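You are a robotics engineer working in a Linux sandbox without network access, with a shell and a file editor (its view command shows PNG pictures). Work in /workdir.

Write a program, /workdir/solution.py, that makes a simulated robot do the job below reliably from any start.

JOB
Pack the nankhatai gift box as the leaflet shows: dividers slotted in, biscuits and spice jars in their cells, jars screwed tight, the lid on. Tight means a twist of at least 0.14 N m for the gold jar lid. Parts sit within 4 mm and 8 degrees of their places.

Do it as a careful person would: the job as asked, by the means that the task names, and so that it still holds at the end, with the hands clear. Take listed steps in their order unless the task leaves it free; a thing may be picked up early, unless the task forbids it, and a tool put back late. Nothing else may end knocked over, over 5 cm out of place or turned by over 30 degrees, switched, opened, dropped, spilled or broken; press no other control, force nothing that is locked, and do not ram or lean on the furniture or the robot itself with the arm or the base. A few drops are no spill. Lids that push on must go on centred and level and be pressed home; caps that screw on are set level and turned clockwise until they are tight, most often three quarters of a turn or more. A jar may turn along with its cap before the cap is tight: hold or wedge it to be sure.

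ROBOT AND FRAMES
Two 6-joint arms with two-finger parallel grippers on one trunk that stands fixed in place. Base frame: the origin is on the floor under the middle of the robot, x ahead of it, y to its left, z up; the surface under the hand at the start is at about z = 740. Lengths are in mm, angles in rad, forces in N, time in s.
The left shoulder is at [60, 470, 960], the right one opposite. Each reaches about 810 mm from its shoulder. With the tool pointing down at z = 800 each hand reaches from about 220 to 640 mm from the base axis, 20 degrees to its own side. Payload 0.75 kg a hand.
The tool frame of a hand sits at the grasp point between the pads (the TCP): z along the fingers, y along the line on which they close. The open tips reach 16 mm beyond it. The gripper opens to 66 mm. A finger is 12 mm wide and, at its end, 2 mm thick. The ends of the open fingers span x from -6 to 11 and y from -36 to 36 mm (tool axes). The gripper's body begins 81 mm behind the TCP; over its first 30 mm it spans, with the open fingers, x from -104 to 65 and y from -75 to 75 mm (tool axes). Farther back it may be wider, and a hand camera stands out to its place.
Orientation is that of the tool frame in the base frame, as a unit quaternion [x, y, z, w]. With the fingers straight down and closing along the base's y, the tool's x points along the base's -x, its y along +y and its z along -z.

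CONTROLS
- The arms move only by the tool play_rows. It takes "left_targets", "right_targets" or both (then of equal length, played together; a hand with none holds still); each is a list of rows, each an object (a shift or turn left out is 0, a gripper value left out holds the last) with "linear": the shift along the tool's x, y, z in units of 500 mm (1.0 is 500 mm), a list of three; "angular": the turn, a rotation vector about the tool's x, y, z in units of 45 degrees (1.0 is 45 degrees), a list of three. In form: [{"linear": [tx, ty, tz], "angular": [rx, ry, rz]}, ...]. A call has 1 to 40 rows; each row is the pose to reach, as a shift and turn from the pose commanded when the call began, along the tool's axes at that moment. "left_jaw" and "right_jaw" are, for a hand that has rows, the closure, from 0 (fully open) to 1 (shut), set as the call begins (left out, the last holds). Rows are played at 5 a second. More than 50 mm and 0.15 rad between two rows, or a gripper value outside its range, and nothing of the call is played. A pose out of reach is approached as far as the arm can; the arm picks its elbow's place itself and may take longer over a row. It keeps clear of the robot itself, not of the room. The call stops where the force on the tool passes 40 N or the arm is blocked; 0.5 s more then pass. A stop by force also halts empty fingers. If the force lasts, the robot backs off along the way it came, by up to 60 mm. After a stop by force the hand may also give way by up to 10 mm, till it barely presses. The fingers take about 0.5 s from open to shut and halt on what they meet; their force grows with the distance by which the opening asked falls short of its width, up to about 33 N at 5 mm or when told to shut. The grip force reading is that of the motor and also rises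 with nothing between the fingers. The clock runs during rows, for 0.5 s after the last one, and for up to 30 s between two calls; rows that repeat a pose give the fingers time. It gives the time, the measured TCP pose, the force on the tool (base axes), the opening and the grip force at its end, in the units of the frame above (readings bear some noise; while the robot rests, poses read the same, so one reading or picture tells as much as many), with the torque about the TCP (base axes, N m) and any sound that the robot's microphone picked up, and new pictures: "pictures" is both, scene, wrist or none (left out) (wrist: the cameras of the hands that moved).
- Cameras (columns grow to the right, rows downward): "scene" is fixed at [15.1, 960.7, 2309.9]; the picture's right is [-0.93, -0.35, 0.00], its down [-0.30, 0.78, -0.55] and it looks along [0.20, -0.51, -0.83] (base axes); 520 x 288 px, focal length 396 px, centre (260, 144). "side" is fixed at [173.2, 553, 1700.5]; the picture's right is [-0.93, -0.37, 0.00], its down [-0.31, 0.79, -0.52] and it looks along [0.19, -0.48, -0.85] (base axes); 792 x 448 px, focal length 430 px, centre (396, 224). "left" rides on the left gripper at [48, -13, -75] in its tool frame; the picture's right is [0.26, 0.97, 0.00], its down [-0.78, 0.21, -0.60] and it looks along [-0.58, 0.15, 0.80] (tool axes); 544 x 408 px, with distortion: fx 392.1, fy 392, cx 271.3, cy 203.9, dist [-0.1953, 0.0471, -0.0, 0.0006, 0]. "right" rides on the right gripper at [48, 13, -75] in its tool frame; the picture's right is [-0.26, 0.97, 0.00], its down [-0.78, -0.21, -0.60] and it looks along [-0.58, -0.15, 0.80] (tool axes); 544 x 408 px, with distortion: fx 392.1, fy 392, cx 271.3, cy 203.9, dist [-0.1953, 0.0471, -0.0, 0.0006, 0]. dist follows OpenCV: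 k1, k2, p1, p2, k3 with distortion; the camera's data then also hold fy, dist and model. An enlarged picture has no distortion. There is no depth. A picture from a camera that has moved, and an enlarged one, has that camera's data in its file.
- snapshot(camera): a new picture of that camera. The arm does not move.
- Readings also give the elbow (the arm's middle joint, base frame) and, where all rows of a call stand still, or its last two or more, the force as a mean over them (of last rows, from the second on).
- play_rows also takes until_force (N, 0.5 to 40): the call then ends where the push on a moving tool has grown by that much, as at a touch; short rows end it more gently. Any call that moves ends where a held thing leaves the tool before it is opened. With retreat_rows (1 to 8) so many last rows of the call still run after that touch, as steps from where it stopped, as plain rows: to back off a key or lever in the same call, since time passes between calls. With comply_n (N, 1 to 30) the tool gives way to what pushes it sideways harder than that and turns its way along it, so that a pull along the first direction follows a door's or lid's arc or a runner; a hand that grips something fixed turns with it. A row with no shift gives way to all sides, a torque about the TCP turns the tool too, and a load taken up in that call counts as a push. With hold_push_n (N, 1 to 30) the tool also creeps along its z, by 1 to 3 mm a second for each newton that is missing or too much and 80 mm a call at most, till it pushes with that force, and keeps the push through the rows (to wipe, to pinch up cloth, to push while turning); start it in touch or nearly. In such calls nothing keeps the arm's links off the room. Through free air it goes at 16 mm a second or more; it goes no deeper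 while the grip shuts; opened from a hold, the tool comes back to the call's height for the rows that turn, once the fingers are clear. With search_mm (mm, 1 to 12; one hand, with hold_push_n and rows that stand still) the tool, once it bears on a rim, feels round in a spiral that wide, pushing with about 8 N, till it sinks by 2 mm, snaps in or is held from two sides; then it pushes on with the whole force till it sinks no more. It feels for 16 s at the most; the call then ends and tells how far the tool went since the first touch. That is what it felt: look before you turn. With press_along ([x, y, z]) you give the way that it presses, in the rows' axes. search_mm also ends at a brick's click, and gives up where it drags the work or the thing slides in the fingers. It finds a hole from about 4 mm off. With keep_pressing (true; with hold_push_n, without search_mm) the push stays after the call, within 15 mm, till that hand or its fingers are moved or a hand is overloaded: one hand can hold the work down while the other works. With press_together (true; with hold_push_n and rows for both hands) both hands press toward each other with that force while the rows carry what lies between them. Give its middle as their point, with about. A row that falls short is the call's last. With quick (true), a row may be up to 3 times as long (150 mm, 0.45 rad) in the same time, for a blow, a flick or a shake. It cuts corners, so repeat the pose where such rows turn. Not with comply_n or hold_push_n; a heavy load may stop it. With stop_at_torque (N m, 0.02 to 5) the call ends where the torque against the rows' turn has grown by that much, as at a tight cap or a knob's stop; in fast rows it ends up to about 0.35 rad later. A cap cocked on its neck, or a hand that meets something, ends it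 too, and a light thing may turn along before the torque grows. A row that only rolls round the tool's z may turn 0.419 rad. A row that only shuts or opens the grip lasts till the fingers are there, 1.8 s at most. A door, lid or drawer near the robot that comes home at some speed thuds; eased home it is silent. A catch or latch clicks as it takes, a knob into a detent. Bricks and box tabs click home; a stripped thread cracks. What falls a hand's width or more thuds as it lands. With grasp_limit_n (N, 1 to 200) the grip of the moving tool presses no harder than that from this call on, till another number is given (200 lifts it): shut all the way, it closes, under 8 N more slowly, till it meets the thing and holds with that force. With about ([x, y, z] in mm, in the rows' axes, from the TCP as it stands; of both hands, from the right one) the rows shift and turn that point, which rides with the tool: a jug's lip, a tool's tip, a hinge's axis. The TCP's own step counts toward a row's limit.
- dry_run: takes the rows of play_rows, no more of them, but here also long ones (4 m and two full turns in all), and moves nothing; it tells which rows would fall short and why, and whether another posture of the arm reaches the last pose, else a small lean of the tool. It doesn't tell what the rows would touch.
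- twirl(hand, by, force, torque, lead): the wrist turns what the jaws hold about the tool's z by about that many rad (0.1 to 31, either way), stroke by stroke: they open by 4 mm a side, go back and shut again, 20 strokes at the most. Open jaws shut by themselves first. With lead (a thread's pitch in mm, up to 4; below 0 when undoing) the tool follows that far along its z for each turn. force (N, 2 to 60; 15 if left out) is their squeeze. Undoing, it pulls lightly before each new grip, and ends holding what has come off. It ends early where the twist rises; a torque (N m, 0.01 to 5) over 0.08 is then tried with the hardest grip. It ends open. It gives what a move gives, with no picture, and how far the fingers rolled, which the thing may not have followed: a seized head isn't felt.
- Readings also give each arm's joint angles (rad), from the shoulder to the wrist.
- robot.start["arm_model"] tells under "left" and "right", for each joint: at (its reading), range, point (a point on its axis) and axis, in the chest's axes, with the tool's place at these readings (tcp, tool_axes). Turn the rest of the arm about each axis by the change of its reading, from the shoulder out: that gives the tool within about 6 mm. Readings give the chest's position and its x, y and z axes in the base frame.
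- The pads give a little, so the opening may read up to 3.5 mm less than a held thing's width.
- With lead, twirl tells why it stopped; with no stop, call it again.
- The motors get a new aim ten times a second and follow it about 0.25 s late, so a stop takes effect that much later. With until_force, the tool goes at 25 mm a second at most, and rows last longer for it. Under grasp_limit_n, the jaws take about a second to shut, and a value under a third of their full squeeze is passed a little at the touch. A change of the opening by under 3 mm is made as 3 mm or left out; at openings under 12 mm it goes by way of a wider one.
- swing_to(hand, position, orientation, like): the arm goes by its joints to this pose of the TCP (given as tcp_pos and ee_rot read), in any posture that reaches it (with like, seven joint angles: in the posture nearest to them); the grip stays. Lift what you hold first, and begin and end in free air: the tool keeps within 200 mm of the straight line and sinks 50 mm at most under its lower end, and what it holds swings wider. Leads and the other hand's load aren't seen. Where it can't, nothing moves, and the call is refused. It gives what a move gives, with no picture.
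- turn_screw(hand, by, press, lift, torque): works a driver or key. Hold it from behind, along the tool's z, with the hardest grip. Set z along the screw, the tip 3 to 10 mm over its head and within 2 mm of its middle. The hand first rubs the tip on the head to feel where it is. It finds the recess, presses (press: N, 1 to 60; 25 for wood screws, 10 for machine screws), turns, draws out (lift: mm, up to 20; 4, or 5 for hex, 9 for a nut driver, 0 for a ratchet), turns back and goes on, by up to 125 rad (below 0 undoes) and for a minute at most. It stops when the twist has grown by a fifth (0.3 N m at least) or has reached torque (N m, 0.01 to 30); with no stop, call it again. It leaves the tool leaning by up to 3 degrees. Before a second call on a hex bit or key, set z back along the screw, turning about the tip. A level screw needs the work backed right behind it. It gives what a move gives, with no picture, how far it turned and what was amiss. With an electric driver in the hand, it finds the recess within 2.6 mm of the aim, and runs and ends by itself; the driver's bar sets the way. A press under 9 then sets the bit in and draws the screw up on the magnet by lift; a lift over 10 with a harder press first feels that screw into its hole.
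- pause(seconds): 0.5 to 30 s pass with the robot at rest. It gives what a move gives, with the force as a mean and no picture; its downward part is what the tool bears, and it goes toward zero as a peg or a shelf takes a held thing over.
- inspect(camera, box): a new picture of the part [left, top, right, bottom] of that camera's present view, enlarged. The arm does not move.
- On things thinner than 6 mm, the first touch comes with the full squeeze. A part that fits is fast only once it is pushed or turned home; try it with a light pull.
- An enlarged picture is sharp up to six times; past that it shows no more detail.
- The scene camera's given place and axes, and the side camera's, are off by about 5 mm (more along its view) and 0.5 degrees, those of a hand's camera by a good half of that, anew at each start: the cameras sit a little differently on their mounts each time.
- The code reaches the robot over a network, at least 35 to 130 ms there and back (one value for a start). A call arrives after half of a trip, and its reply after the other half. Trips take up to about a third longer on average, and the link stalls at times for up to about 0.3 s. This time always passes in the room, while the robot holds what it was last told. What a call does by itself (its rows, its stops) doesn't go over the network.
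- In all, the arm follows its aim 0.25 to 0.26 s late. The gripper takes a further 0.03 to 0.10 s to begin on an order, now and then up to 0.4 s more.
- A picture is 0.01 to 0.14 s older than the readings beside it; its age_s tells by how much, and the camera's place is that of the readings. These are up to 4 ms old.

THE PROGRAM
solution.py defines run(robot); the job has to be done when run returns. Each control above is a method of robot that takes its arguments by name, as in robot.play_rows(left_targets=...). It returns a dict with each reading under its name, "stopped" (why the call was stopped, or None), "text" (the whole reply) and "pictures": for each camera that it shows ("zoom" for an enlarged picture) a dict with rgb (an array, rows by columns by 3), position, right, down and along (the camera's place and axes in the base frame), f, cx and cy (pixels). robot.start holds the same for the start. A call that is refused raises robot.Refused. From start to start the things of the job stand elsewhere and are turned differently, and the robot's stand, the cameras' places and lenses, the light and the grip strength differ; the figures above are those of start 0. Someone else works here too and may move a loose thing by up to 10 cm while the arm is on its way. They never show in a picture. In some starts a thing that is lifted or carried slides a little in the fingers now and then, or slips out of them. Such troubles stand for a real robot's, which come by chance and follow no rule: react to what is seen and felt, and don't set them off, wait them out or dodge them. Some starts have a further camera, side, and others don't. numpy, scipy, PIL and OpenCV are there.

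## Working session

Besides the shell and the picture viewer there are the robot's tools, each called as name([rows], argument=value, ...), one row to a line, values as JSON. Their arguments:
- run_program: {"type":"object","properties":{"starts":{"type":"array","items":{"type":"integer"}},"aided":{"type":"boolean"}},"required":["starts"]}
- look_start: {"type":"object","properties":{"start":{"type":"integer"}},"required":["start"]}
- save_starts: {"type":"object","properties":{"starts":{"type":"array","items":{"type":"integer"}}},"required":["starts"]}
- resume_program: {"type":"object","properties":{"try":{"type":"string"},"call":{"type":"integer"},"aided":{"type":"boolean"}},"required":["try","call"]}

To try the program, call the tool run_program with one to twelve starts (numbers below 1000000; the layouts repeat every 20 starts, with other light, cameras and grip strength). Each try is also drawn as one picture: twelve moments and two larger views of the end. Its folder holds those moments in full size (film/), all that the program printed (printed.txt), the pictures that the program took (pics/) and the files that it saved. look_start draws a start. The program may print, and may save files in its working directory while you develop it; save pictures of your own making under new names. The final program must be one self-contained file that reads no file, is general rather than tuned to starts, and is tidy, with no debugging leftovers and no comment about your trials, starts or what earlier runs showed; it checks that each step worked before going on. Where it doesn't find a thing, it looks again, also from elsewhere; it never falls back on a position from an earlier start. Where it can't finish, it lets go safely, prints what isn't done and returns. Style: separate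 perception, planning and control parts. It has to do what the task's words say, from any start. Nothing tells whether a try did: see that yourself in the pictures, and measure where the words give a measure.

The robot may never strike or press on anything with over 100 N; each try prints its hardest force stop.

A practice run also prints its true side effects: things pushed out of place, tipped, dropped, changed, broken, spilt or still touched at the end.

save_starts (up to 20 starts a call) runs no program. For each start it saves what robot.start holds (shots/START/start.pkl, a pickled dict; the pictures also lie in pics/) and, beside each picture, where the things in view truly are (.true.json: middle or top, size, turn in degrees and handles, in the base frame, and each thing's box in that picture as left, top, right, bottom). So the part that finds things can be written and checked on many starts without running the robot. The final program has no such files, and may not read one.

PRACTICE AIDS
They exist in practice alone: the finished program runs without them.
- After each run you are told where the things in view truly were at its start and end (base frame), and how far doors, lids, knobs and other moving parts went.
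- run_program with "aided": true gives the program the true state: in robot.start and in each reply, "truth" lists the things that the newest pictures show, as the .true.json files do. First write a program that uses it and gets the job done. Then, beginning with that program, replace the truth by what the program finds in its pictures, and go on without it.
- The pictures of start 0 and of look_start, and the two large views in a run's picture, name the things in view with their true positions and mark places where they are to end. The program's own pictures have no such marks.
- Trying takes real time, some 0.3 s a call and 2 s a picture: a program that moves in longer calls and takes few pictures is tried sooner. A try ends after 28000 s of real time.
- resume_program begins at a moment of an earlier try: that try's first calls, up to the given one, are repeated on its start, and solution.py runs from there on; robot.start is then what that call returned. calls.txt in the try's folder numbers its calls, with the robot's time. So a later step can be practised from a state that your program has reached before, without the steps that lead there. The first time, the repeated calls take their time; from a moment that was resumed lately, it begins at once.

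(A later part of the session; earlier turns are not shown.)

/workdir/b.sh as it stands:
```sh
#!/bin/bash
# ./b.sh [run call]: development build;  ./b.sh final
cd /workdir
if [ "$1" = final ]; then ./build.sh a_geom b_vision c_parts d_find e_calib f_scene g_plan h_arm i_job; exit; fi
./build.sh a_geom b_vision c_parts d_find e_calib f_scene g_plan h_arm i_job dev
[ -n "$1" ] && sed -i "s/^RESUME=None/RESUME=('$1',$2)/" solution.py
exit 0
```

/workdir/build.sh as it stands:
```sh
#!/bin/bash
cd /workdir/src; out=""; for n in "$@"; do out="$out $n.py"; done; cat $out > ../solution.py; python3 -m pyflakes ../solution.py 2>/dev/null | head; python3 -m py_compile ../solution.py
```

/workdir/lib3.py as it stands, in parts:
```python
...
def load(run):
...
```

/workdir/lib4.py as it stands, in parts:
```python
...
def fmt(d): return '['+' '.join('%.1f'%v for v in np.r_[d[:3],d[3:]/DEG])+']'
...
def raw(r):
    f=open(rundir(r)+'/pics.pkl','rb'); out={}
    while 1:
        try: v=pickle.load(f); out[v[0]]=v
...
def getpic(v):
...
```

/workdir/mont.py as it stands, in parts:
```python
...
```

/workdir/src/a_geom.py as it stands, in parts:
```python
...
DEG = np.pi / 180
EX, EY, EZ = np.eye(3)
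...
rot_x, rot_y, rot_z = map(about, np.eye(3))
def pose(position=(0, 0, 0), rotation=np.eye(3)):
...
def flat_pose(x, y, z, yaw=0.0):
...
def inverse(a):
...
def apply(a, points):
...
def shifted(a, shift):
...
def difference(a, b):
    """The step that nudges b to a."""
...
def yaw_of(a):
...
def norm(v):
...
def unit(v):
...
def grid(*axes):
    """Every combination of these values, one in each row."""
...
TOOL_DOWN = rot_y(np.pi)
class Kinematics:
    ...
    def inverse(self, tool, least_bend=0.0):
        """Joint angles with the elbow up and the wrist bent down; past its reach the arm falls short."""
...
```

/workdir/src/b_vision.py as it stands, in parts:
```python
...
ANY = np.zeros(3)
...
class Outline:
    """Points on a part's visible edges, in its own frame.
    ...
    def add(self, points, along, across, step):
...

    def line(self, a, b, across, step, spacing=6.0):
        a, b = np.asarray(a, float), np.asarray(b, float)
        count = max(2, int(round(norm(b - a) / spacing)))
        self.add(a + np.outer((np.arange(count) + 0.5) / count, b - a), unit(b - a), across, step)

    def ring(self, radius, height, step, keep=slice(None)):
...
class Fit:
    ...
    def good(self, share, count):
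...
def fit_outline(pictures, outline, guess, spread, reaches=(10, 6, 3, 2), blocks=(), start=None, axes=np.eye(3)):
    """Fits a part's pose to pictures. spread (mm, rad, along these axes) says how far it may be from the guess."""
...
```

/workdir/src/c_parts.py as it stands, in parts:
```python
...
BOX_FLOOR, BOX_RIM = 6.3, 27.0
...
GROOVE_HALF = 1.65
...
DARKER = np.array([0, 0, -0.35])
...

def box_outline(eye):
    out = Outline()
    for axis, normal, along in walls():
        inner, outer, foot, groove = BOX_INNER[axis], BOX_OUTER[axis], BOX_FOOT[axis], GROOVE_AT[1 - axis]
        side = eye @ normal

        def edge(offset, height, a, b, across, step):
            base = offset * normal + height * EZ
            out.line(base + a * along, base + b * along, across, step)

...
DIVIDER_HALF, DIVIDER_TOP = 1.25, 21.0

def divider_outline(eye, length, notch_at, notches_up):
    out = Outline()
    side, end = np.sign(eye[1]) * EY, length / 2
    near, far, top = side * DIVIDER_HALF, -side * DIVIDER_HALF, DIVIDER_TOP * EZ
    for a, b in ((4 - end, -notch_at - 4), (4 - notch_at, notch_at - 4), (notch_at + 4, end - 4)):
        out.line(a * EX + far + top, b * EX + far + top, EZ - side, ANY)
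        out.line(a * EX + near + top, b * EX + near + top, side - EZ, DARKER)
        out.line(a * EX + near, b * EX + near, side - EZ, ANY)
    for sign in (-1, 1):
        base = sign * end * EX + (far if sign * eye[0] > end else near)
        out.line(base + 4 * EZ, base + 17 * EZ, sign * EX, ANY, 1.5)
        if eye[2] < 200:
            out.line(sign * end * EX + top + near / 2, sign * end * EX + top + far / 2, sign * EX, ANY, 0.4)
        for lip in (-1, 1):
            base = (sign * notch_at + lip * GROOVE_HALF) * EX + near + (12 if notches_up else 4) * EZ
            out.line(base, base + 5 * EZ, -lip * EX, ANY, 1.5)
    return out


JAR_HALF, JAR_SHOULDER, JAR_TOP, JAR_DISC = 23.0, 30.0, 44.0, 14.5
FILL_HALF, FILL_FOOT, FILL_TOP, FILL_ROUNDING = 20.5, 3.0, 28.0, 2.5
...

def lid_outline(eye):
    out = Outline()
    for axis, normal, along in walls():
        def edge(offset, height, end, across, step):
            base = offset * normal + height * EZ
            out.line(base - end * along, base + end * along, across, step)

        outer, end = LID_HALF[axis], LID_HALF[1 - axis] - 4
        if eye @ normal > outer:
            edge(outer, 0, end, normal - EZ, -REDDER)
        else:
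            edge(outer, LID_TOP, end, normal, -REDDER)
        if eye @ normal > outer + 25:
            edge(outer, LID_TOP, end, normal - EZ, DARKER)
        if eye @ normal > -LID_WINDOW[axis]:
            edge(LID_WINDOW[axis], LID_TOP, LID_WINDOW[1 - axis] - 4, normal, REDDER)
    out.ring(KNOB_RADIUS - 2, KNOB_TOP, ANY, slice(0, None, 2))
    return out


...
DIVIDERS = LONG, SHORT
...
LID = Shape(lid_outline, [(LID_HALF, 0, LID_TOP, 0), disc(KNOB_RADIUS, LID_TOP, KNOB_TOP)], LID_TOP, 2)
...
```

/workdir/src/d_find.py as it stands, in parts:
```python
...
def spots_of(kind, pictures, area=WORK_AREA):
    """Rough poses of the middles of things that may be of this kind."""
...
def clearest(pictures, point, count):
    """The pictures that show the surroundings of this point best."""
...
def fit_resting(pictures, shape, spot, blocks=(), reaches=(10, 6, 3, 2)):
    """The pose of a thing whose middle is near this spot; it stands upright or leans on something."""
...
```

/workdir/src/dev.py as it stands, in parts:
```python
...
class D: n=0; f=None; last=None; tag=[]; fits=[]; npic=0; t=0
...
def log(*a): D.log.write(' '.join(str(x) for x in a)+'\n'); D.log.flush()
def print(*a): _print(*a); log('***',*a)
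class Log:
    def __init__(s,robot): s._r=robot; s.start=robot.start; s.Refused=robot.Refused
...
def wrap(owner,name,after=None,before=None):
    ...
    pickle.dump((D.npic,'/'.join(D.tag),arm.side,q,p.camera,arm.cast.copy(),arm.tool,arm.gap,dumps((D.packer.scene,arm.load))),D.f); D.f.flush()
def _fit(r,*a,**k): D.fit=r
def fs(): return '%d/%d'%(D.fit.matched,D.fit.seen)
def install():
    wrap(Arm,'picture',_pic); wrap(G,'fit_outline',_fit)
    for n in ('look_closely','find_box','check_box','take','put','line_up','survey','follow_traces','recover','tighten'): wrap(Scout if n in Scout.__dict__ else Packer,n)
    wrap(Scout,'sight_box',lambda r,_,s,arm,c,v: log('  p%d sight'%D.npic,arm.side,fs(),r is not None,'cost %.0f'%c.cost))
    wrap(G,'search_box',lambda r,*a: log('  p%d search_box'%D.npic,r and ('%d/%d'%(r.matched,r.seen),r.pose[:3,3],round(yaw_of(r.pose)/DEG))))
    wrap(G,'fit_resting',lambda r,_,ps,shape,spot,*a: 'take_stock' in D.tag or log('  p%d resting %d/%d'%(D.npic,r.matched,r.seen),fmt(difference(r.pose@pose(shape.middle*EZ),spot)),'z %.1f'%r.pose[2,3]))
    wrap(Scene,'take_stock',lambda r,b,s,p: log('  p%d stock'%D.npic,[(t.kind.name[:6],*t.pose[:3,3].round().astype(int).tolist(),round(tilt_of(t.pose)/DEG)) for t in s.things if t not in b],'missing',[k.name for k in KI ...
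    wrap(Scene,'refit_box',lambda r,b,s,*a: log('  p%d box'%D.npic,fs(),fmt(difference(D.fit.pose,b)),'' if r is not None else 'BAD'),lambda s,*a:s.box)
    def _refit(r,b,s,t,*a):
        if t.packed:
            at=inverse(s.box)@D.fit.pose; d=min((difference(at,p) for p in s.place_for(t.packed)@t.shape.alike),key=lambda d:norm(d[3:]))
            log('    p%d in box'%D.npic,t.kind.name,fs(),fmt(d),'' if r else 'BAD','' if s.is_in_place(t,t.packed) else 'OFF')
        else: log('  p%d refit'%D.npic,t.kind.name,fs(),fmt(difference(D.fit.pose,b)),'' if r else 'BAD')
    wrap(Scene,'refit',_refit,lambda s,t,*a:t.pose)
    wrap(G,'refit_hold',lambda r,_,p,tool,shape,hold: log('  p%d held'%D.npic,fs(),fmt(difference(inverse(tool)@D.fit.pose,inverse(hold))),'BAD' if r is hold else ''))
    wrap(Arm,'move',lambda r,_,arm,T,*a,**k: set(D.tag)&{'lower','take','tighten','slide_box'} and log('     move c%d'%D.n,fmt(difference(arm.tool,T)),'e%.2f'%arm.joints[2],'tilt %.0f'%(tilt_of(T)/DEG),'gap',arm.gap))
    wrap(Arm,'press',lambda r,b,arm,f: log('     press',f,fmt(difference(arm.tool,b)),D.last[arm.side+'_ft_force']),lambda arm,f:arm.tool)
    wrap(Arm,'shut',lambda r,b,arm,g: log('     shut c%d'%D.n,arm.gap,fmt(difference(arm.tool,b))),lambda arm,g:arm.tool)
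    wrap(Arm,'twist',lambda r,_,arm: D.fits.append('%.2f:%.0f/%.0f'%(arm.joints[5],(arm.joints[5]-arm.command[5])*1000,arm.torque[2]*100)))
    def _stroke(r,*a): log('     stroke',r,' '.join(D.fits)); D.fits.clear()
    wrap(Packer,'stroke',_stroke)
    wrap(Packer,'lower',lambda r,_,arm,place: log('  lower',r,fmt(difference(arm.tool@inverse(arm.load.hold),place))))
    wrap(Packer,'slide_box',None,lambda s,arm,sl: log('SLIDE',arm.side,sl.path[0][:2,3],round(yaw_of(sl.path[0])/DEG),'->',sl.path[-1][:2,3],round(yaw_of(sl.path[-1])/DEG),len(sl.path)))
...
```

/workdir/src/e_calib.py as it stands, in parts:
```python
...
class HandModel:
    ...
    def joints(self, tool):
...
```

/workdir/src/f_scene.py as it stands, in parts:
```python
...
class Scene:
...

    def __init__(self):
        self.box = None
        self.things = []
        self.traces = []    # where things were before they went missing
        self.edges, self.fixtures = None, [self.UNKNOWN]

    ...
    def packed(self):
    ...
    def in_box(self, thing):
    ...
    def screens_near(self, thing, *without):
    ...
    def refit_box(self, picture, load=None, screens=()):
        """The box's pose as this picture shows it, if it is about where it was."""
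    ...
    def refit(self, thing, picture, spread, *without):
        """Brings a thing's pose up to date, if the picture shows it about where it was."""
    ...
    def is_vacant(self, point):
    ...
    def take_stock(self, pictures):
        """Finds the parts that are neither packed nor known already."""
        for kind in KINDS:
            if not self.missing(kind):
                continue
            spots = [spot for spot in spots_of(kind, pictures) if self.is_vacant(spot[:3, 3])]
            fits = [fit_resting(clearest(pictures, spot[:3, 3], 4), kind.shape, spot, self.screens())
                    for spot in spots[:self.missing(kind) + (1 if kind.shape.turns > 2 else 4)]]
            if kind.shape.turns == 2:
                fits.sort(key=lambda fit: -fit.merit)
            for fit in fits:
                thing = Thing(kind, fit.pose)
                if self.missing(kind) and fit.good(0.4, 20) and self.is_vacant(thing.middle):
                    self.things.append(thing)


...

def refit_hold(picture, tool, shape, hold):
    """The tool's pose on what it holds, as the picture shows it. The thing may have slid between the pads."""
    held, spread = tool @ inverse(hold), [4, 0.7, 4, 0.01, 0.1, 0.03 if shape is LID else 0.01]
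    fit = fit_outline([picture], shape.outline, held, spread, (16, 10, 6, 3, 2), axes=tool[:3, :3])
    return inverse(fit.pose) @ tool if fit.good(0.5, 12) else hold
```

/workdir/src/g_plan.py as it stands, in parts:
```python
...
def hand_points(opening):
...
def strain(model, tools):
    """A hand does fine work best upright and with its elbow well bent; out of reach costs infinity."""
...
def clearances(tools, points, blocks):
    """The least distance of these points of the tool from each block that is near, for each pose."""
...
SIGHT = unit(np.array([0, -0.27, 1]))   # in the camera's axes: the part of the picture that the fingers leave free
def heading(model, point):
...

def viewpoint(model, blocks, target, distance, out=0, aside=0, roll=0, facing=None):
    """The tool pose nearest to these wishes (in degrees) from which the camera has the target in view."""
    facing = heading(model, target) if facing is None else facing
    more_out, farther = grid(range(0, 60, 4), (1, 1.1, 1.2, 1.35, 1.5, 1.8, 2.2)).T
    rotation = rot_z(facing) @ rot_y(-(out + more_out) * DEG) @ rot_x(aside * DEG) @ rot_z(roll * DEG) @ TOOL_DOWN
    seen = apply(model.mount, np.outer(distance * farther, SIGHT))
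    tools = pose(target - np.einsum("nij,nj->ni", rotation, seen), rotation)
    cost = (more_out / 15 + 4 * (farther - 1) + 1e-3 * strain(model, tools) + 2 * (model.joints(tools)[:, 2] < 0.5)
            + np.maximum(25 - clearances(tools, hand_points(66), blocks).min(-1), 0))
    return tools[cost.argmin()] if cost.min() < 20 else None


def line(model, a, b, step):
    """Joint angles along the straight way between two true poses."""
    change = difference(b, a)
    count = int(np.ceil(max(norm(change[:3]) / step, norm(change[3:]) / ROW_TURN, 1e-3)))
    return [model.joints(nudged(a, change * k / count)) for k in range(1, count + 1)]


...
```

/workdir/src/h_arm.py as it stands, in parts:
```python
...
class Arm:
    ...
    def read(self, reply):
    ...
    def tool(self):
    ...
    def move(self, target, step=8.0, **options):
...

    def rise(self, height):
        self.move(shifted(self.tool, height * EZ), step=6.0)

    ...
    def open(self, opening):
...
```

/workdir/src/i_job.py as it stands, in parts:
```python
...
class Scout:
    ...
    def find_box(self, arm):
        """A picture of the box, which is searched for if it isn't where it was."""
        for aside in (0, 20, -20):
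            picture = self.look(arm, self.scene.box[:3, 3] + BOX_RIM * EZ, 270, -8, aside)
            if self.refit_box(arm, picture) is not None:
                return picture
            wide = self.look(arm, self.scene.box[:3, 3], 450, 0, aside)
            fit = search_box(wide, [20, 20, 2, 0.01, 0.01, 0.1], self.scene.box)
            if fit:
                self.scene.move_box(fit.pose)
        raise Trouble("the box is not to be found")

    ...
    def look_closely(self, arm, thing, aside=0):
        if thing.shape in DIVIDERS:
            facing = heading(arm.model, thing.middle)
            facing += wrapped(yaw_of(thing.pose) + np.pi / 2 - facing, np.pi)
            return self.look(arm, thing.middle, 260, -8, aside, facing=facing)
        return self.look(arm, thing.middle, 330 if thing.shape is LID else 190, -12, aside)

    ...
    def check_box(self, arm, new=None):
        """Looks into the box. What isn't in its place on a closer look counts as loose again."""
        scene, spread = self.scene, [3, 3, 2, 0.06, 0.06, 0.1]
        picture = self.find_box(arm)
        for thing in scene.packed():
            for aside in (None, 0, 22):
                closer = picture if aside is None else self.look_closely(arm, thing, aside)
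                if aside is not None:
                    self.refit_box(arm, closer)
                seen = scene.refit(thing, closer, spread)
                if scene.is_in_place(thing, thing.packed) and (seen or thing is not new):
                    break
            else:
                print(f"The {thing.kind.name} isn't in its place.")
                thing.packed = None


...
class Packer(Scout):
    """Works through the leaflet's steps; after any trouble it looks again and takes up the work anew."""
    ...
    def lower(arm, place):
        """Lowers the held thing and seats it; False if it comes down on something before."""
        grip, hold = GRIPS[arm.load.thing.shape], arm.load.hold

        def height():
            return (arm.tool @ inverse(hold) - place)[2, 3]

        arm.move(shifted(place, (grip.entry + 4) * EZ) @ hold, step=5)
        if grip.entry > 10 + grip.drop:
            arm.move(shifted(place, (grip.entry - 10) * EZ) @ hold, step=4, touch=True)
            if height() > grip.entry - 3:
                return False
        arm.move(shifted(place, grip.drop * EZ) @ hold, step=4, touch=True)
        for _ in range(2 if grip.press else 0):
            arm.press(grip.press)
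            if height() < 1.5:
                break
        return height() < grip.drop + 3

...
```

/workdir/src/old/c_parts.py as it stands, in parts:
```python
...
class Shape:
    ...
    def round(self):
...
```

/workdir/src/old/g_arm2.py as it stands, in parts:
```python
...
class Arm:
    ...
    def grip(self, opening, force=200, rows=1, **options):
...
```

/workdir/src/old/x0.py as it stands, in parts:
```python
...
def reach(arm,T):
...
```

View /workdir/v/o.png

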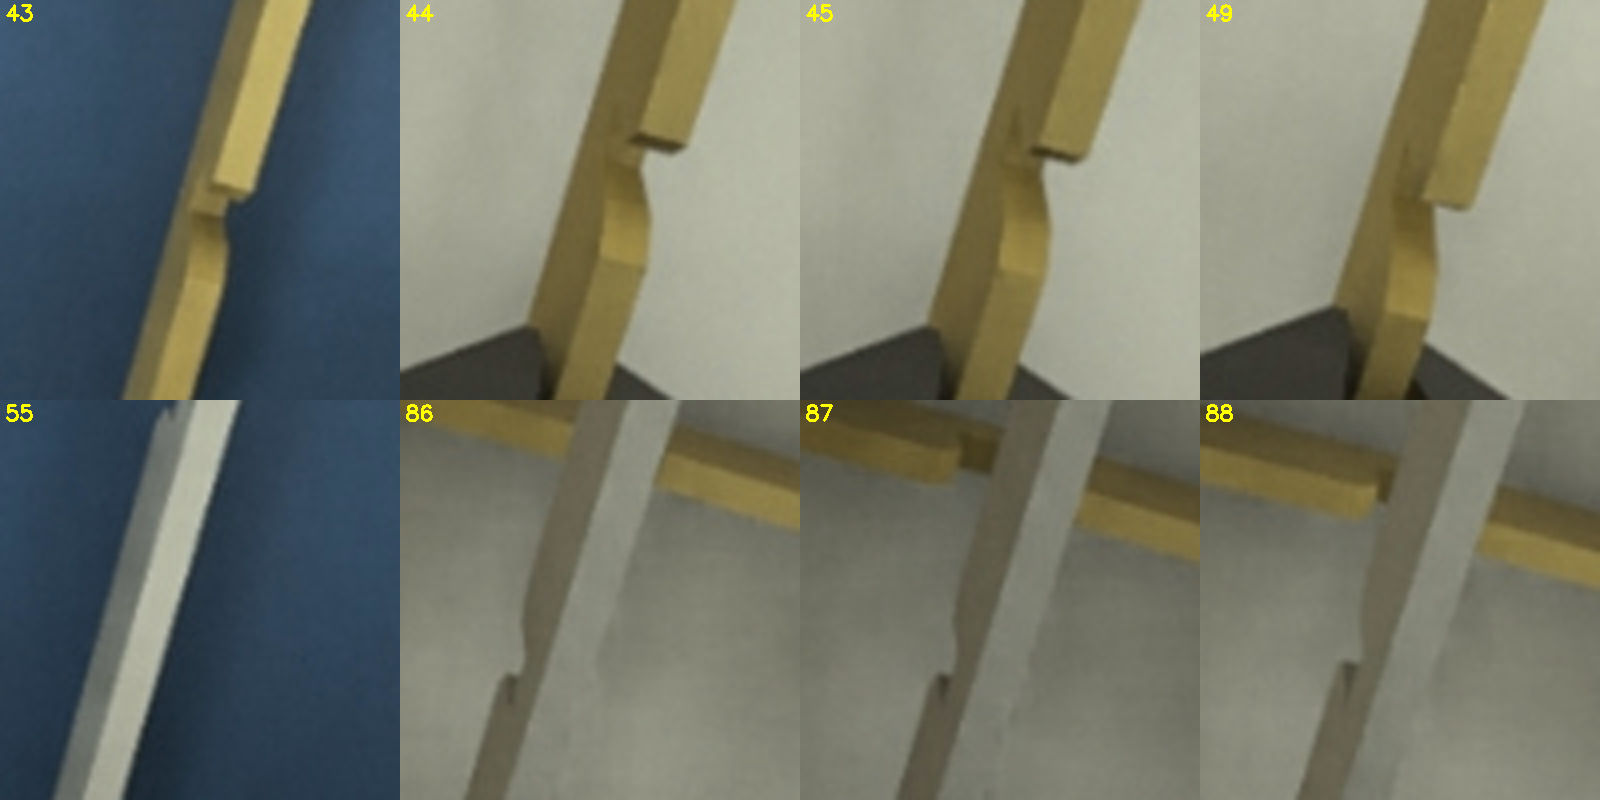

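```bash
cd /workdir; cat > sub.py <<'E'
import os; os.chdir('/workdir')
def sub(f,a,b,n=1):
    f='src/'+[x for x in os.listdir('src') if x.startswith(f) and x.endswith('.py')][0]
    s=open(f).read(); assert s.count(a)>=1,(f,a); assert n==0 or s.count(a)==1,('many',f,a); open(f,'w').write(s.replace(a,b))
def between(f,a,b,new):
    f='src/'+[x for x in os.listdir('src') if x.startswith(f) and x.endswith('.py')][0]
    s=open(f).read(); i=s.index(a); j=s.index(b,i) if b else len(s); open(f,'w').write(s[:i]+new+s[j:])
E
python3 - <<'E'
from sub import *
sub('b_','''    def __init__(self):
        self.rows = []
''','''    def __init__(self, spacing=6.0):
        self.rows, self.spacing = [], np.clip(spacing, 2.0, 6.0)
''')
sub('b_','''    def line(self, a, b, across, step, spacing=6.0):
        a, b = np.asarray(a, float), np.asarray(b, float)
        count = max(2, int(round(norm(b - a) / spacing)))
        self.add(a + np.outer((np.arange(count) + 0.5) / count, b - a), unit(b - a), across, step)
''','''    def line(self, a, b, across, step, spacing=None, along=None):
        count = max(2, int(round(norm(b - a) / (spacing or self.spacing))))
        points = a + np.outer((np.arange(count) + 0.5) / count, b - a)
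        self.add(points, unit(b - a if along is None else along), across, step)
''')
sub('c_','''def box_outline(eye):
    out = Outline()''','''def box_outline(eye):
    out = Outline(norm(eye) / 45)''')
sub('c_','''def lid_outline(eye):
    out = Outline()''','''def lid_outline(eye):
    out = Outline(norm(eye) / 60)''')
between('c_','def divider_outline','JAR_HALF, JAR_SHOULDER','''def divider_outline(eye, length, notch_at, notches_up):
    """The long edges and, where the face is seen, the ends and the notches' lips (sought lengthwise)."""
    out = Outline(norm(eye) / 45)
    side, end = np.copysign(1, eye[1]) * EY, length / 2
    near, far, top = side * DIVIDER_HALF, -side * DIVIDER_HALF, DIVIDER_TOP * EZ
    for a, b in ((4 - end, -notch_at - 5), (5 - notch_at, notch_at - 5), (notch_at + 5, end - 4)):
        out.line(a * EX + far + top, b * EX + far + top, EZ - side, ANY)
        out.line(a * EX + near + top, b * EX + near + top, side - EZ, DARKER)
        out.line(a * EX + near, b * EX + near, side - EZ, ANY)
    for sign in (-1, 1) if abs(eye[1]) > 0.27 * eye[2] else ():
        base = sign * end * EX + (far if sign * eye[0] > end else near)
        out.line(base + 4 * EZ, base + 17 * EZ, sign * EX, ANY, 1.5, np.cross(EX, eye))
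        for lip in (-1, 1):
            base = (sign * notch_at + lip * GROOVE_HALF) * EX + near + (12 if notches_up else 4) * EZ
            out.line(base, base + 5 * EZ, -lip * EX, ANY, 1.5, np.cross(EX, eye))
    return out


''')
between('g_','def viewpoint','def line(','''def viewpoint(model, blocks, target, distance, out=0, aside=0, roll=0, facing=None):
    """The tool pose nearest to these wishes (in degrees) from which the camera has the target in view."""
    outward = rot_z(heading(model, target))
    wish = ((outward if facing is None else rot_z(facing))
            @ rot_y(-out * DEG) @ rot_x(aside * DEG) @ rot_z(roll * DEG) @ TOOL_DOWN)
    more_out, farther = grid(range(0, 60, 4), (1, 1.1, 1.2, 1.35, 1.5, 1.8, 2.2)).T
    rotation = outward @ rot_y(-more_out * DEG) @ outward.T @ wish
    seen = apply(model.mount, np.outer(distance * farther, SIGHT))
    tools = pose(target - np.einsum("nij,nj->ni", rotation, seen), rotation)
    cost = (more_out / 15 + 4 * (farther - 1) + 1e-3 * strain(model, tools) + 2 * (model.joints(tools)[:, 2] < 0.5)
            + np.maximum(25 - clearances(tools, hand_points(66), blocks).min(-1), 0))
    return tools[cost.argmin()] if cost.min() < 20 else None


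''')
sub('f_','''            spots = [spot for spot in spots_of(kind, pictures) if self.is_vacant(spot[:3, 3])]
''','''            spots = [spot for spot in spots_of(kind, pictures)
                     if self.is_vacant(spot[:3, 3]) and clearest(pictures, spot[:3, 3], 1)]
''')
between('f_','def refit_hold',None,'''def refit_hold(picture, tool, shape, hold):
    """The tool's pose on what it holds, as the picture shows it. The thing may have slid between the pads."""
    held, spin = tool @ inverse(hold), 0.02 if shape is LID else 0.005
    fits = [fit_outline([picture], shape.outline, held, spread, reaches, axes=tool[:3, :3]) for spread, reaches in (
        ([0.6, 0.4, 0.4, 0.003, 0.003, spin], (8, 4, 2)), ([4, 0.7, 4, 0.01, 0.1, 2 * spin], (24, 16, 10, 6, 3, 2)))]
    fit = fits[1] if fits[1].merit > 1.4 * fits[0].merit else fits[0]
    return inverse(fit.pose) @ tool if fit.good(0.5, 12) else hold
''')
sub('i_',"self.scene.box[:3, 3] + BOX_RIM * EZ, 270, -8, aside)","self.scene.box[:3, 3] + BOX_RIM * EZ, 320, -12, aside)")
sub('i_','''        for thing in scene.packed():
            for aside''','''        for thing in scene.packed():
            if thing.shape in DIVIDERS and thing is not new:
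                continue
            for aside''')
sub('i_','''        arm.move(shifted(place, (grip.entry + 4) * EZ) @ hold, step=5)
''','''        arm.reach(shifted(place, (grip.entry + 4) * EZ) @ hold)
''')
sub('h_','''    def rise(self''','''    def reach(self, target):
        """Moves to the target, and once more if the hand has come to rest beside it."""
        for _ in range(3):
            self.move(target, step=5)
            if norm((self.tool - target)[:2, 3]) < 1.0:
                break

    def rise(self''')
sub('dev','''log('  p%d held'%D.npic,fs(),fmt(difference(inverse(tool)@D.fit.pose,inverse(hold))),'BAD' if r is hold else ''))''','''log('  p%d held'%D.npic,*['%d/%d %s'%(f.matched,f.seen,fmt(difference(inverse(tool)@f.pose,inverse(hold)))) for f in (D.prev,D.fit)],'BAD' if r is hold else ''))''')
sub('dev','def _fit(r,*a,**k): D.fit=r','def _fit(r,*a,**k): D.prev=getattr(D,"fit",None); D.fit=r')
sub('dev',"    wrap(Arm,'picture',_pic);","    Packer.PATIENCE=4\n    wrap(Arm,'picture',_pic);")
sub('dev',"'take_stock' in D.tag or log","'take_stock' in D.tag or log")
E
cat > t41.py <<'E'
from lib4 import *
R=raw(28)
for n in (42,47,54):
    p=getpic(R[n]); t=min(p.scene.things,key=lambda t:norm(t.pose[:3,3]-np.array({42:[480,300,748],47:[520,300,748],54:[560,300,748]}[n])))
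    for d in (0,2,-2):
        f=fit_resting([p],t.shape,flat_pose(*t.middle+[0,d,0],yaw_of(t.pose)),p.scene.screens_near(t)); print(n,f.matched,f.seen,f.pose[:3,3],end=' | ')
    print()
for n in (43,48,55):
    p=getpic(R[n]); t=min(p.scene.things,key=lambda t:norm(t.pose[:3,3]-p.tool[:3,3])); b=t.pose; print(n,p.scene.refit(t,p,[2.5, 2.5, 1.5, 0.015, 0.015, 0.04]),fmt(difference(t.pose,b)))
for n in (44,45,49,86,87,88,101):
    p=getpic(R[n]); h=refit_hold(p,p.tool,p.load.thing.shape,p.load.hold); print(n,fmt(difference(inverse(h),inverse(p.load.hold))))
for n in (46,50,51,52,58):
    p=getpic(R[n]); sc=p.scene; sc.refit_box(p)
    for t in sc.packed():
        t.pose=sc.box@t.packed.place; b=sc.in_box(t); print(n,sc.refit(t,p,[3, 3, 2, 0.06, 0.06, 0.1]),fmt(difference(sc.in_box(t),b)))
E
python3 t41.py
```

```text
42 77 81 [479.7 301.  747.4] | 42 77 81 [479.7 303.  747.5] | 42 79 81 [479.7 299.  747.4] | 
47 77 81 [519.4 301.  747.3] | 47 77 81 [519.5 303.  747.3] | 47 79 81 [519.5 299.  747.3] | 
54 104 108 [557.9 301.6 749. ] | 54 104 108 [557.9 301.5 749. ] | 54 104 108 [557.9 301.5 749. ] | 
43 True [0.0 -0.0 0.7 0.1 0.2 -0.2]
48 True [0.2 -0.0 0.7 0.0 0.2 0.1]
55 True [-0.4 0.0 0.6 -0.0 0.1 -0.1]
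44 [-0.0 0.2 -0.1 0.0 0.0 0.1]
45 [-0.0 0.3 -0.1 0.1 0.0 0.2]
49 [-0.0 0.1 -0.0 0.0 0.0 0.1]
86 [-0.1 -0.4 3.6 -0.4 -1.3 -0.0]
87 [-0.0 -0.0 0.0 -0.0 -0.0 0.0]
88 [-0.0 0.2 -0.1 0.1 0.0 0.3]
101 [0.0 0.0 0.0 0.0 0.0 0.0]
46 True [0.0 -0.1 0.1 -0.0 0.2 -0.1]
50 True [0.0 0.1 0.2 0.3 0.2 0.0]
50 True [-0.8 -0.1 0.1 0.1 0.5 0.1]
51 True [-0.7 -0.7 1.3 -0.4 2.8 1.0]
51 True [-0.3 -0.1 -0.2 0.1 -0.2 -0.1]
52 True [0.0 0.1 0.1 0.3 0.2 0.0]
52 True [-1.3 0.1 -0.8 -0.1 2.1 0.6]
58 True [0.0 0.2 0.2 0.1 0.2 0.0]
58 True [-0.7 -0.0 -0.1 -0.1 0.7 0.2]
```

```bash
cd /workdir; python3 - <<'E'
from sub import *
sub('i_',"thing.middle, 260, -8, aside, facing=facing)","thing.middle, 260, 8, aside, facing=facing)")
sub('c_',"abs(eye[1]) > 0.27 * eye[2]","abs(eye[1]) > 0.22 * eye[2]")
E
./b.sh
```

```text
(no output)
```

run_program(starts=[40,42,43,45,46,49])

```text
start 40: the program ran to its end; ended at 446 s after 273 calls; force stops 0; side effects: none; picture: runs/029_start40/film.png
truly, at the start (base frame, mm): gift box middle [434.0, 25.0, 753.0], turned -77.0 degrees; long divider middle [480.0, 300.0, 758.0], turned -90.0 degrees; long divider middle [520.0, 300.0, 758.0], turned -90.0 degrees; short divider middle [560.0, 300.0, 758.0], turned -90.0 degrees; short divider middle [600.0, 300.0, 758.0], turned -90.0 degrees; square saffron jar middle [415.0, 373.0, 770.0], turned -23.0 degrees; square pistachio jar middle [429.0, 249.0, 770.0], turned -77.0 degrees; square clove jar middle [518.0, 474.0, 762.0], turned 68.0 degrees; cardamom biscuit case middle [315.0, -338.0, 764.0], turned 177.0 degrees; rose biscuit case middle [288.0, -155.0, 764.0], turned -90.0 degrees; cocoa biscuit case middle [375.0, -438.0, 756.0], turned -171.0 degrees; cocoa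 biscuit case middle [360.0, -158.0, 764.0], turned 47.0 degrees; rose biscuit case middle [387.0, -337.0, 764.0], turned -90.0 degrees; cardamom biscuit case middle [317.0, -255.0, 764.0], turned -90.0 degrees; gift box lid middle [532.0, -255.0, 786.0], turned -90.0 degrees; gold jar lid middle [328.0, 417.0, 754.0], turned -39.0 degrees
truly, at the end (base frame, mm): gift box middle [437.0, 21.0, 753.0], turned -77.0 degrees; long divider middle [408.0, 15.0, 756.0], turned -77.0 degrees; long divider middle [464.0, 28.0, 756.0], turned -77.0 degrees; short divider middle [430.0, 51.0, 756.0], turned 13.0 degrees; short divider middle [594.0, 301.0, 758.0], turned -90.0 degrees; square saffron jar middle [410.0, 373.0, 770.0], turned -23.0 degrees; square pistachio jar middle [424.0, 250.0, 770.0], turned -77.0 degrees; square clove jar middle [518.0, 474.0, 762.0], turned 68.0 degrees; cardamom biscuit case middle [315.0, -338.0, 764.0], turned 177.0 degrees; rose biscuit case middle [288.0, -155.0, 764.0], turned -90.0 degrees; cocoa biscuit case middle [375.0, -438.0, 756.0], turned -171.0 degrees; cocoa biscuit case middle [360.0, -158.0, 764.0], turned 47.0 degrees; rose biscuit case middle [387.0, -337.0, 764.0], turned -90.0 degrees; cardamom biscuit case middle [317.0, -255.0, 764.0], turned -90.0 degrees; gift box lid middle [532.0, -255.0, 786.0], turned -90.0 degrees; gold jar lid middle [322.0, 417.0, 754.0], turned -39.0 degrees
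The short divider isn't in its place.
The short divider has caught on something.
The short divider has caught on something.
The short divider has caught on something.
The short divider has caught on something.
The short divider has caught on something.
Trouble: the short divider won't go in.
The short divider isn't in its place.
The short divider isn't in its place.
Not done: short divider in its place; short divider in its place; saffron jar in its place; pistachio jar in its place; clove jar in its place; lid on the saffron jar; lid on the pistachio jar; lid on the clove jar; saffron jar screwed tight; pistachio jar screwed tight; clove jar screwed tight; cocoa biscuit in its place; rose biscuit in its place; cardamom biscuit in its place; cardamom biscuit in its place; rose biscuit in its place; cocoa biscuit in its place; box lid in its place

start 42: the program ran to its end; ended at 500 s after 293 calls; force stops 0; side effects: none; picture: runs/029_start42/film.png
truly, at the start (base frame, mm): gift box middle [524.0, 40.0, 753.0], turned 177.0 degrees; long divider middle [480.0, 300.0, 758.0], turned -90.0 degrees; long divider middle [520.0, 300.0, 758.0], turned -90.0 degrees; short divider middle [560.0, 300.0, 758.0], turned -90.0 degrees; short divider middle [600.0, 300.0, 758.0], turned -90.0 degrees; square saffron jar middle [310.0, 452.0, 762.0], turned -90.0 degrees; square pistachio jar middle [433.0, 212.0, 770.0], turned 151.0 degrees; square clove jar middle [413.0, 289.0, 770.0], turned 18.0 degrees; cardamom biscuit case middle [388.0, -284.0, 764.0], turned 73.0 degrees; rose biscuit case middle [277.0, -144.0, 762.0], turned 40.0 degrees; cocoa biscuit case middle [342.0, -363.0, 764.0], turned 77.0 degrees; cocoa biscuit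 case middle [387.0, -173.0, 764.0], turned -90.0 degrees; rose biscuit case middle [445.0, -425.0, 756.0], turned 7.0 degrees; cardamom biscuit case middle [295.0, -272.0, 764.0], turned -123.0 degrees; gift box lid middle [532.0, -255.0, 786.0], turned -90.0 degrees; gold jar lid middle [485.0, 453.0, 746.0], turned -129.0 degrees
truly, at the end (base frame, mm): 
The long divider isn't in its place.
The short divider has caught on something.
The short divider isn't in its place.
Trouble: the left arm stopped: stopped in row 5 (left hand): the held thing left the tool; the commanded pose is now the measured one.
Trouble: the short divider is no longer where it was.
Not done: short divider in its place; saffron jar in its place; pistachio jar in its place; clove jar in its place; lid on the saffron jar; lid on the pistachio jar; lid on the clove jar; saffron jar screwed tight; pistachio jar screwed tight; clove jar screwed tight; cocoa biscuit in its place; rose biscuit in its place; cardamom biscuit in its place; cardamom biscuit in its place; rose biscuit in its place; cocoa biscuit in its place; box lid in its place

start 43: the program ran to its end; ended at 546 s after 330 calls; force stops 0; side effects: none; picture: runs/029_start43/film.png
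truly, at the start (base frame, mm): gift box middle [513.0, -26.0, 753.0], turned 83.0 degrees; long divider middle [480.0, 250.0, 758.0], turned -90.0 degrees; long divider middle [520.0, 250.0, 758.0], turned -90.0 degrees; short divider middle [560.0, 250.0, 758.0], turned -90.0 degrees; short divider middle [600.0, 250.0, 758.0], turned -90.0 degrees; square saffron jar middle [419.0, 258.0, 770.0], turned -73.0 degrees; square pistachio jar middle [410.0, 170.0, 770.0], turned -90.0 degrees; square clove jar middle [458.0, 409.0, 762.0], turned -81.0 degrees; cardamom biscuit case middle [306.0, -487.0, 756.0], turned 104.0 degrees; rose biscuit case middle [283.0, -222.0, 762.0], turned -97.0 degrees; cocoa biscuit case middle [326.0, -391.0, 764.0], turned -88.0 degrees; cocoa biscuit case middle [392.0, -225.0, 764.0], turned -88.0 degrees; rose biscuit case middle [391.0, -341.0, 764.0], turned 96.0 degrees; cardamom biscuit case middle [324.0, -309.0, 764.0], turned -88.0 degrees; gift box lid middle [542.0, -359.0, 786.0], turned -86.0 degrees; gold jar lid middle [359.0, 401.0, 746.0], turned 180.0 degrees
truly, at the end (base frame, mm): gift box middle [355.0, 13.0, 753.0], turned 91.0 degrees; long divider middle [327.0, 13.0, 756.0], turned -89.0 degrees; long divider middle [383.0, 13.0, 756.0], turned -89.0 degrees; short divider middle [355.0, 44.0, 756.0], turned 1.0 degrees; short divider middle [356.0, -18.0, 756.0], turned 0.0 degrees; square saffron jar middle [417.0, 259.0, 770.0], turned -73.0 degrees; square pistachio jar middle [408.0, 171.0, 770.0], turned -90.0 degrees; square clove jar middle [458.0, 409.0, 762.0], turned -81.0 degrees; cardamom biscuit case middle [306.0, -487.0, 756.0], turned 104.0 degrees; rose biscuit case middle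 [283.0, -222.0, 762.0], turned -97.0 degrees; cocoa biscuit case middle [326.0, -391.0, 764.0], turned -88.0 degrees; cocoa biscuit case middle [392.0, -225.0, 764.0], turned -88.0 degrees; rose biscuit case middle [391.0, -341.0, 764.0], turned 96.0 degrees; cardamom biscuit case middle [324.0, -309.0, 764.0], turned -88.0 degrees; gift box lid middle [542.0, -359.0, 786.0], turned -86.0 degrees; gold jar lid middle [359.0, 401.0, 746.0], turned 180.0 degrees
The long divider has caught on something.
The long divider has caught on something.
The short divider isn't in its place.
Trouble: the box is not to be found.
The short divider has caught on something.
The short divider has caught on something.
The short divider has caught on something.
The short divider has caught on something.
The short divider has caught on something.
Trouble: the short divider won't go in.
Trouble: the short divider is no longer where it was.
Not done: short divider in its place; saffron jar in its place; pistachio jar in its place; clove jar in its place; lid on the saffron jar; lid on the pistachio jar; lid on the clove jar; saffron jar screwed tight; pistachio jar screwed tight; clove jar screwed tight; cocoa biscuit in its place; rose biscuit in its place; cardamom biscuit in its place; cardamom biscuit in its place; rose biscuit in its place; cocoa biscuit in its place; box lid in its place

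start 45: the program ran to its end; ended at 438 s after 258 calls; force stops 0; side effects: none; picture: runs/029_start45/film.png
truly, at the start (base frame, mm): gift box middle [494.0, 73.0, 753.0], turned -164.0 degrees; long divider middle [490.0, 344.0, 758.0], turned -91.0 degrees; long divider middle [530.0, 343.0, 758.0], turned -91.0 degrees; short divider middle [570.0, 342.0, 758.0], turned -91.0 degrees; short divider middle [610.0, 341.0, 758.0], turned -91.0 degrees; square saffron jar middle [420.0, 346.0, 770.0], turned -91.0 degrees; square pistachio jar middle [445.0, 268.0, 770.0], turned -99.0 degrees; square clove jar middle [331.0, 353.0, 770.0], turned 99.0 degrees; cardamom biscuit case middle [387.0, -205.0, 764.0], turned -90.0 degrees; rose biscuit case middle [317.0, -123.0, 764.0], turned -90.0 degrees; cocoa biscuit case middle [348.0, -299.0, 764.0], turned -177.0 degrees; cocoa biscuit case middle [387.0, -123.0, 764.0], turned -90.0 degrees; rose biscuit case middle [295.0, -374.0, 756.0], turned -165.0 degrees; cardamom biscuit case middle [317.0, -205.0, 764.0], turned -90.0 degrees; gift box lid middle [532.0, -205.0, 786.0], turned -90.0 degrees; gold jar lid middle [299.0, 504.0, 746.0], turned -98.0 degrees
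truly, at the end (base frame, mm): gift box middle [421.0, 77.0, 753.0], turned -162.0 degrees; long divider middle [413.0, 104.0, 756.0], turned 18.0 degrees; long divider middle [430.0, 49.0, 756.0], turned 18.0 degrees; short divider middle [392.0, 67.0, 756.0], turned -72.0 degrees; short divider middle [452.0, 86.0, 756.0], turned -72.0 degrees; square saffron jar middle [419.0, 346.0, 770.0], turned -92.0 degrees; square pistachio jar middle [444.0, 268.0, 770.0], turned -99.0 degrees; square clove jar middle [331.0, 352.0, 770.0], turned 99.0 degrees; cardamom biscuit case middle [387.0, -205.0, 764.0], turned -90.0 degrees; rose biscuit case middle [317.0, -123.0, 764.0], turned -90.0 degrees; cocoa biscuit case middle [348.0, -299.0, 764.0], turned -177.0 degrees; cocoa biscuit case middle [387.0, -123.0, 764.0], turned -90.0 degrees; rose biscuit case middle [295.0, -374.0, 756.0], turned -165.0 degrees; cardamom biscuit case middle [317.0, -205.0, 764.0], turned -90.0 degrees; gift box lid middle [532.0, -205.0, 786.0], turned -90.0 degrees; gold jar lid middle [299.0, 504.0, 746.0], turned -98.0 degrees
The long divider has caught on something.
Trouble: the left arm stopped: stopped in row 5 (left hand): the held thing left the tool; the commanded pose is now the measured one.
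The short divider isn't in its place.
The short divider isn't in its place.
The short divider isn't in its place.
Not done: short divider in its place; saffron jar in its place; pistachio jar in its place; clove jar in its place; lid on the saffron jar; lid on the pistachio jar; lid on the clove jar; saffron jar screwed tight; pistachio jar screwed tight; clove jar screwed tight; cocoa biscuit in its place; rose biscuit in its place; cardamom biscuit in its place; cardamom biscuit in its place; rose biscuit in its place; cocoa biscuit in its place; box lid in its place

start 46: the program ran to its end; ended at 418 s after 252 calls; force stops 0; side effects: none; picture: runs/029_start46/film.png
truly, at the start (base frame, mm): gift box middle [494.0, 45.0, 753.0], turned -94.0 degrees; long divider middle [480.0, 300.0, 758.0], turned -90.0 degrees; long divider middle [520.0, 300.0, 758.0], turned -90.0 degrees; short divider middle [560.0, 300.0, 758.0], turned -90.0 degrees; short divider middle [600.0, 300.0, 758.0], turned -90.0 degrees; square saffron jar middle [324.0, 454.0, 762.0], turned 10.0 degrees; square pistachio jar middle [433.0, 207.0, 770.0], turned 14.0 degrees; square clove jar middle [401.0, 445.0, 766.0], turned -41.0 degrees; cardamom biscuit case middle [296.0, -253.0, 764.0], turned -1.0 degrees; rose biscuit case middle [307.0, -135.0, 764.0], turned 37.0 degrees; cocoa biscuit case middle [303.0, -372.0, 764.0], turned -45.0 degrees; cocoa biscuit case middle [387.0, -173.0, 764.0], turned -90.0 degrees; rose biscuit case middle [387.0, -337.0, 764.0], turned -90.0 degrees; cardamom biscuit case middle [457.0, -415.0, 756.0], turned -94.0 degrees; gift box lid middle [532.0, -255.0, 786.0], turned -90.0 degrees; gold jar lid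 middle [330.0, 380.0, 754.0], turned 90.0 degrees
truly, at the end (base frame, mm): 
The short divider isn't in its place.
The short divider isn't in its place.
The short divider isn't in its place.
The short divider isn't in its place.
Not done: short divider in its place; saffron jar in its place; pistachio jar in its place; clove jar in its place; lid on the saffron jar; lid on the pistachio jar; lid on the clove jar; saffron jar screwed tight; pistachio jar screwed tight; clove jar screwed tight; cocoa biscuit in its place; rose biscuit in its place; cardamom biscuit in its place; cardamom biscuit in its place; rose biscuit in its place; cocoa biscuit in its place; box lid in its place

start 49: the program ran to its end; ended at 548 s after 351 calls; force stops 0; side effects: none; picture: runs/029_start49/film.png
truly, at the start (base frame, mm): gift box middle [495.0, 24.0, 753.0], turned -88.0 degrees; long divider middle [480.0, 300.0, 758.0], turned -90.0 degrees; long divider middle [520.0, 300.0, 758.0], turned -90.0 degrees; short divider middle [560.0, 300.0, 758.0], turned -90.0 degrees; short divider middle [600.0, 300.0, 758.0], turned -90.0 degrees; square saffron jar middle [394.0, 353.0, 770.0], turned 165.0 degrees; square pistachio jar middle [400.0, 185.0, 770.0], turned 169.0 degrees; square clove jar middle [435.0, 446.0, 766.0], turned -164.0 degrees; cardamom biscuit case middle [401.0, -239.0, 764.0], turned -92.0 degrees; rose biscuit case middle [334.0, -155.0, 764.0], turned -92.0 degrees; cocoa biscuit case middle [401.0, -324.0, 764.0], turned -93.0 degrees; cocoa biscuit case middle [404.0, -157.0, 764.0], turned -92.0 degrees; rose biscuit case middle [426.0, -434.0, 756.0], turned -33.0 degrees; cardamom biscuit case middle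 [331.0, -237.0, 764.0], turned -92.0 degrees; gift box lid middle [546.0, -244.0, 786.0], turned -92.0 degrees; gold jar lid middle [298.0, 364.0, 754.0], turned 140.0 degrees
truly, at the end (base frame, mm): 
The long divider has caught on something.
The long divider has caught on something.
The short divider has caught on something.
The short divider isn't in its place.
The short divider isn't in its place.
The short divider has caught on something.
The short divider has caught on something.
The short divider has caught on something.
The short divider isn't in its place.
The short divider has caught on something.
The short divider has caught on something.
The short divider has caught on something.
The short divider has caught on something.
The short divider has caught on something.
Trouble: the short divider won't go in.
Not done: short divider in its place; saffron jar in its place; pistachio jar in its place; clove jar in its place; lid on the saffron jar; lid on the pistachio jar; lid on the clove jar; saffron jar screwed tight; pistachio jar screwed tight; clove jar screwed tight; cocoa biscuit in its place; rose biscuit in its place; cardamom biscuit in its place; cardamom biscuit in its place; rose biscuit in its place; cocoa biscuit in its place; box lid in its place
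```

```bash
cd /workdir; for d in runs/029_*; do echo "== $d"; grep -E "^\*\*\*|SLIDE|END|!!" $d/dev.txt | cut -c1-150 | head -24; done
```

```text
== runs/029_start40
*** The short divider isn't in its place.
*** The short divider has caught on something.
*** The short divider has caught on something.
*** The short divider has caught on something.
*** The short divider has caught on something.
*** The short divider has caught on something.
*** Trouble: the short divider won't go in.
*** The short divider isn't in its place.
*** The short divider isn't in its place.
*** Not done: short divider in its place; short divider in its place; saffron jar in its place; pistachio jar in its place; clove jar in its place; li
END calls 273 pics 77 t 446 real 616
== runs/029_start42
*** The long divider isn't in its place.
SLIDE left [526.8  41. ] -3 -> [390.  70.] 0 15
*** The short divider has caught on something.
*** The short divider isn't in its place.
   !! 260 stopped in row 5 (left hand): the held thing left the tool; the commanded pose is now the measured one ['stopped in row 5 (left hand): the h
*** Trouble: the left arm stopped: stopped in row 5 (left hand): the held thing left the tool; the commanded pose is now the measured one.
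*** Trouble: the short divider is no longer where it was.
*** Not done: short divider in its place; saffron jar in its place; pistachio jar in its place; clove jar in its place; lid on the saffron jar; lid on
END calls 293 pics 98 t 500 real 627
== runs/029_start43
SLIDE right [516.4 -28.2] -97 -> [350.  10.] -90 18
*** The long divider has caught on something.
*** The long divider has caught on something.
*** The short divider isn't in its place.
*** Trouble: the box is not to be found.
*** The short divider has caught on something.
*** The short divider has caught on something.
*** The short divider has caught on something.
*** The short divider has caught on something.
*** The short divider has caught on something.
*** Trouble: the short divider won't go in.
*** Trouble: the short divider is no longer where it was.
*** Not done: short divider in its place; saffron jar in its place; pistachio jar in its place; clove jar in its place; lid on the saffron jar; lid on
END calls 330 pics 88 t 546 real 734
== runs/029_start45
*** The long divider has caught on something.
SLIDE left [497.5  74.5] -164 -> [420.  80.] -160 9
   !! 135 stopped in row 5 (left hand): the held thing left the tool; the commanded pose is now the measured one ['stopped in row 5 (left hand): the h
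*** Trouble: the left arm stopped: stopped in row 5 (left hand): the held thing left the tool; the commanded pose is now the measured one.
*** The short divider isn't in its place.
*** The short divider isn't in its place.
*** The short divider isn't in its place.
*** Not done: short divider in its place; saffron jar in its place; pistachio jar in its place; clove jar in its place; lid on the saffron jar; lid on
END calls 258 pics 78 t 438 real 582
== runs/029_start46
SLIDE left [495.7  43.1] -95 -> [390.  60.] -90 13
*** The short divider isn't in its place.
*** The short divider isn't in its place.
*** The short divider isn't in its place.
*** The short divider isn't in its place.
*** Not done: short divider in its place; saffron jar in its place; pistachio jar in its place; clove jar in its place; lid on the saffron jar; lid on
END calls 252 pics 79 t 418 real 558
== runs/029_start49
*** The long divider has caught on something.
SLIDE left [490.3  27.3] -87 -> [380.  45.] -100 12
*** The long divider has caught on something.
*** The short divider has caught on something.
*** The short divider isn't in its place.
*** The short divider isn't in its place.
*** The short divider has caught on something.
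*** The short divider has caught on something.
*** The short divider has caught on something.
*** The short divider isn't in its place.
*** The short divider has caught on something.
*** The short divider has caught on something.
*** The short divider has caught on something.
*** The short divider has caught on something.
*** The short divider has caught on something.
*** Trouble: the short divider won't go in.
*** Not done: short divider in its place; saffron jar in its place; pistachio jar in its place; clove jar in its place; lid on the saffron jar; lid on
END calls 351 pics 89 t 548 real 728
```

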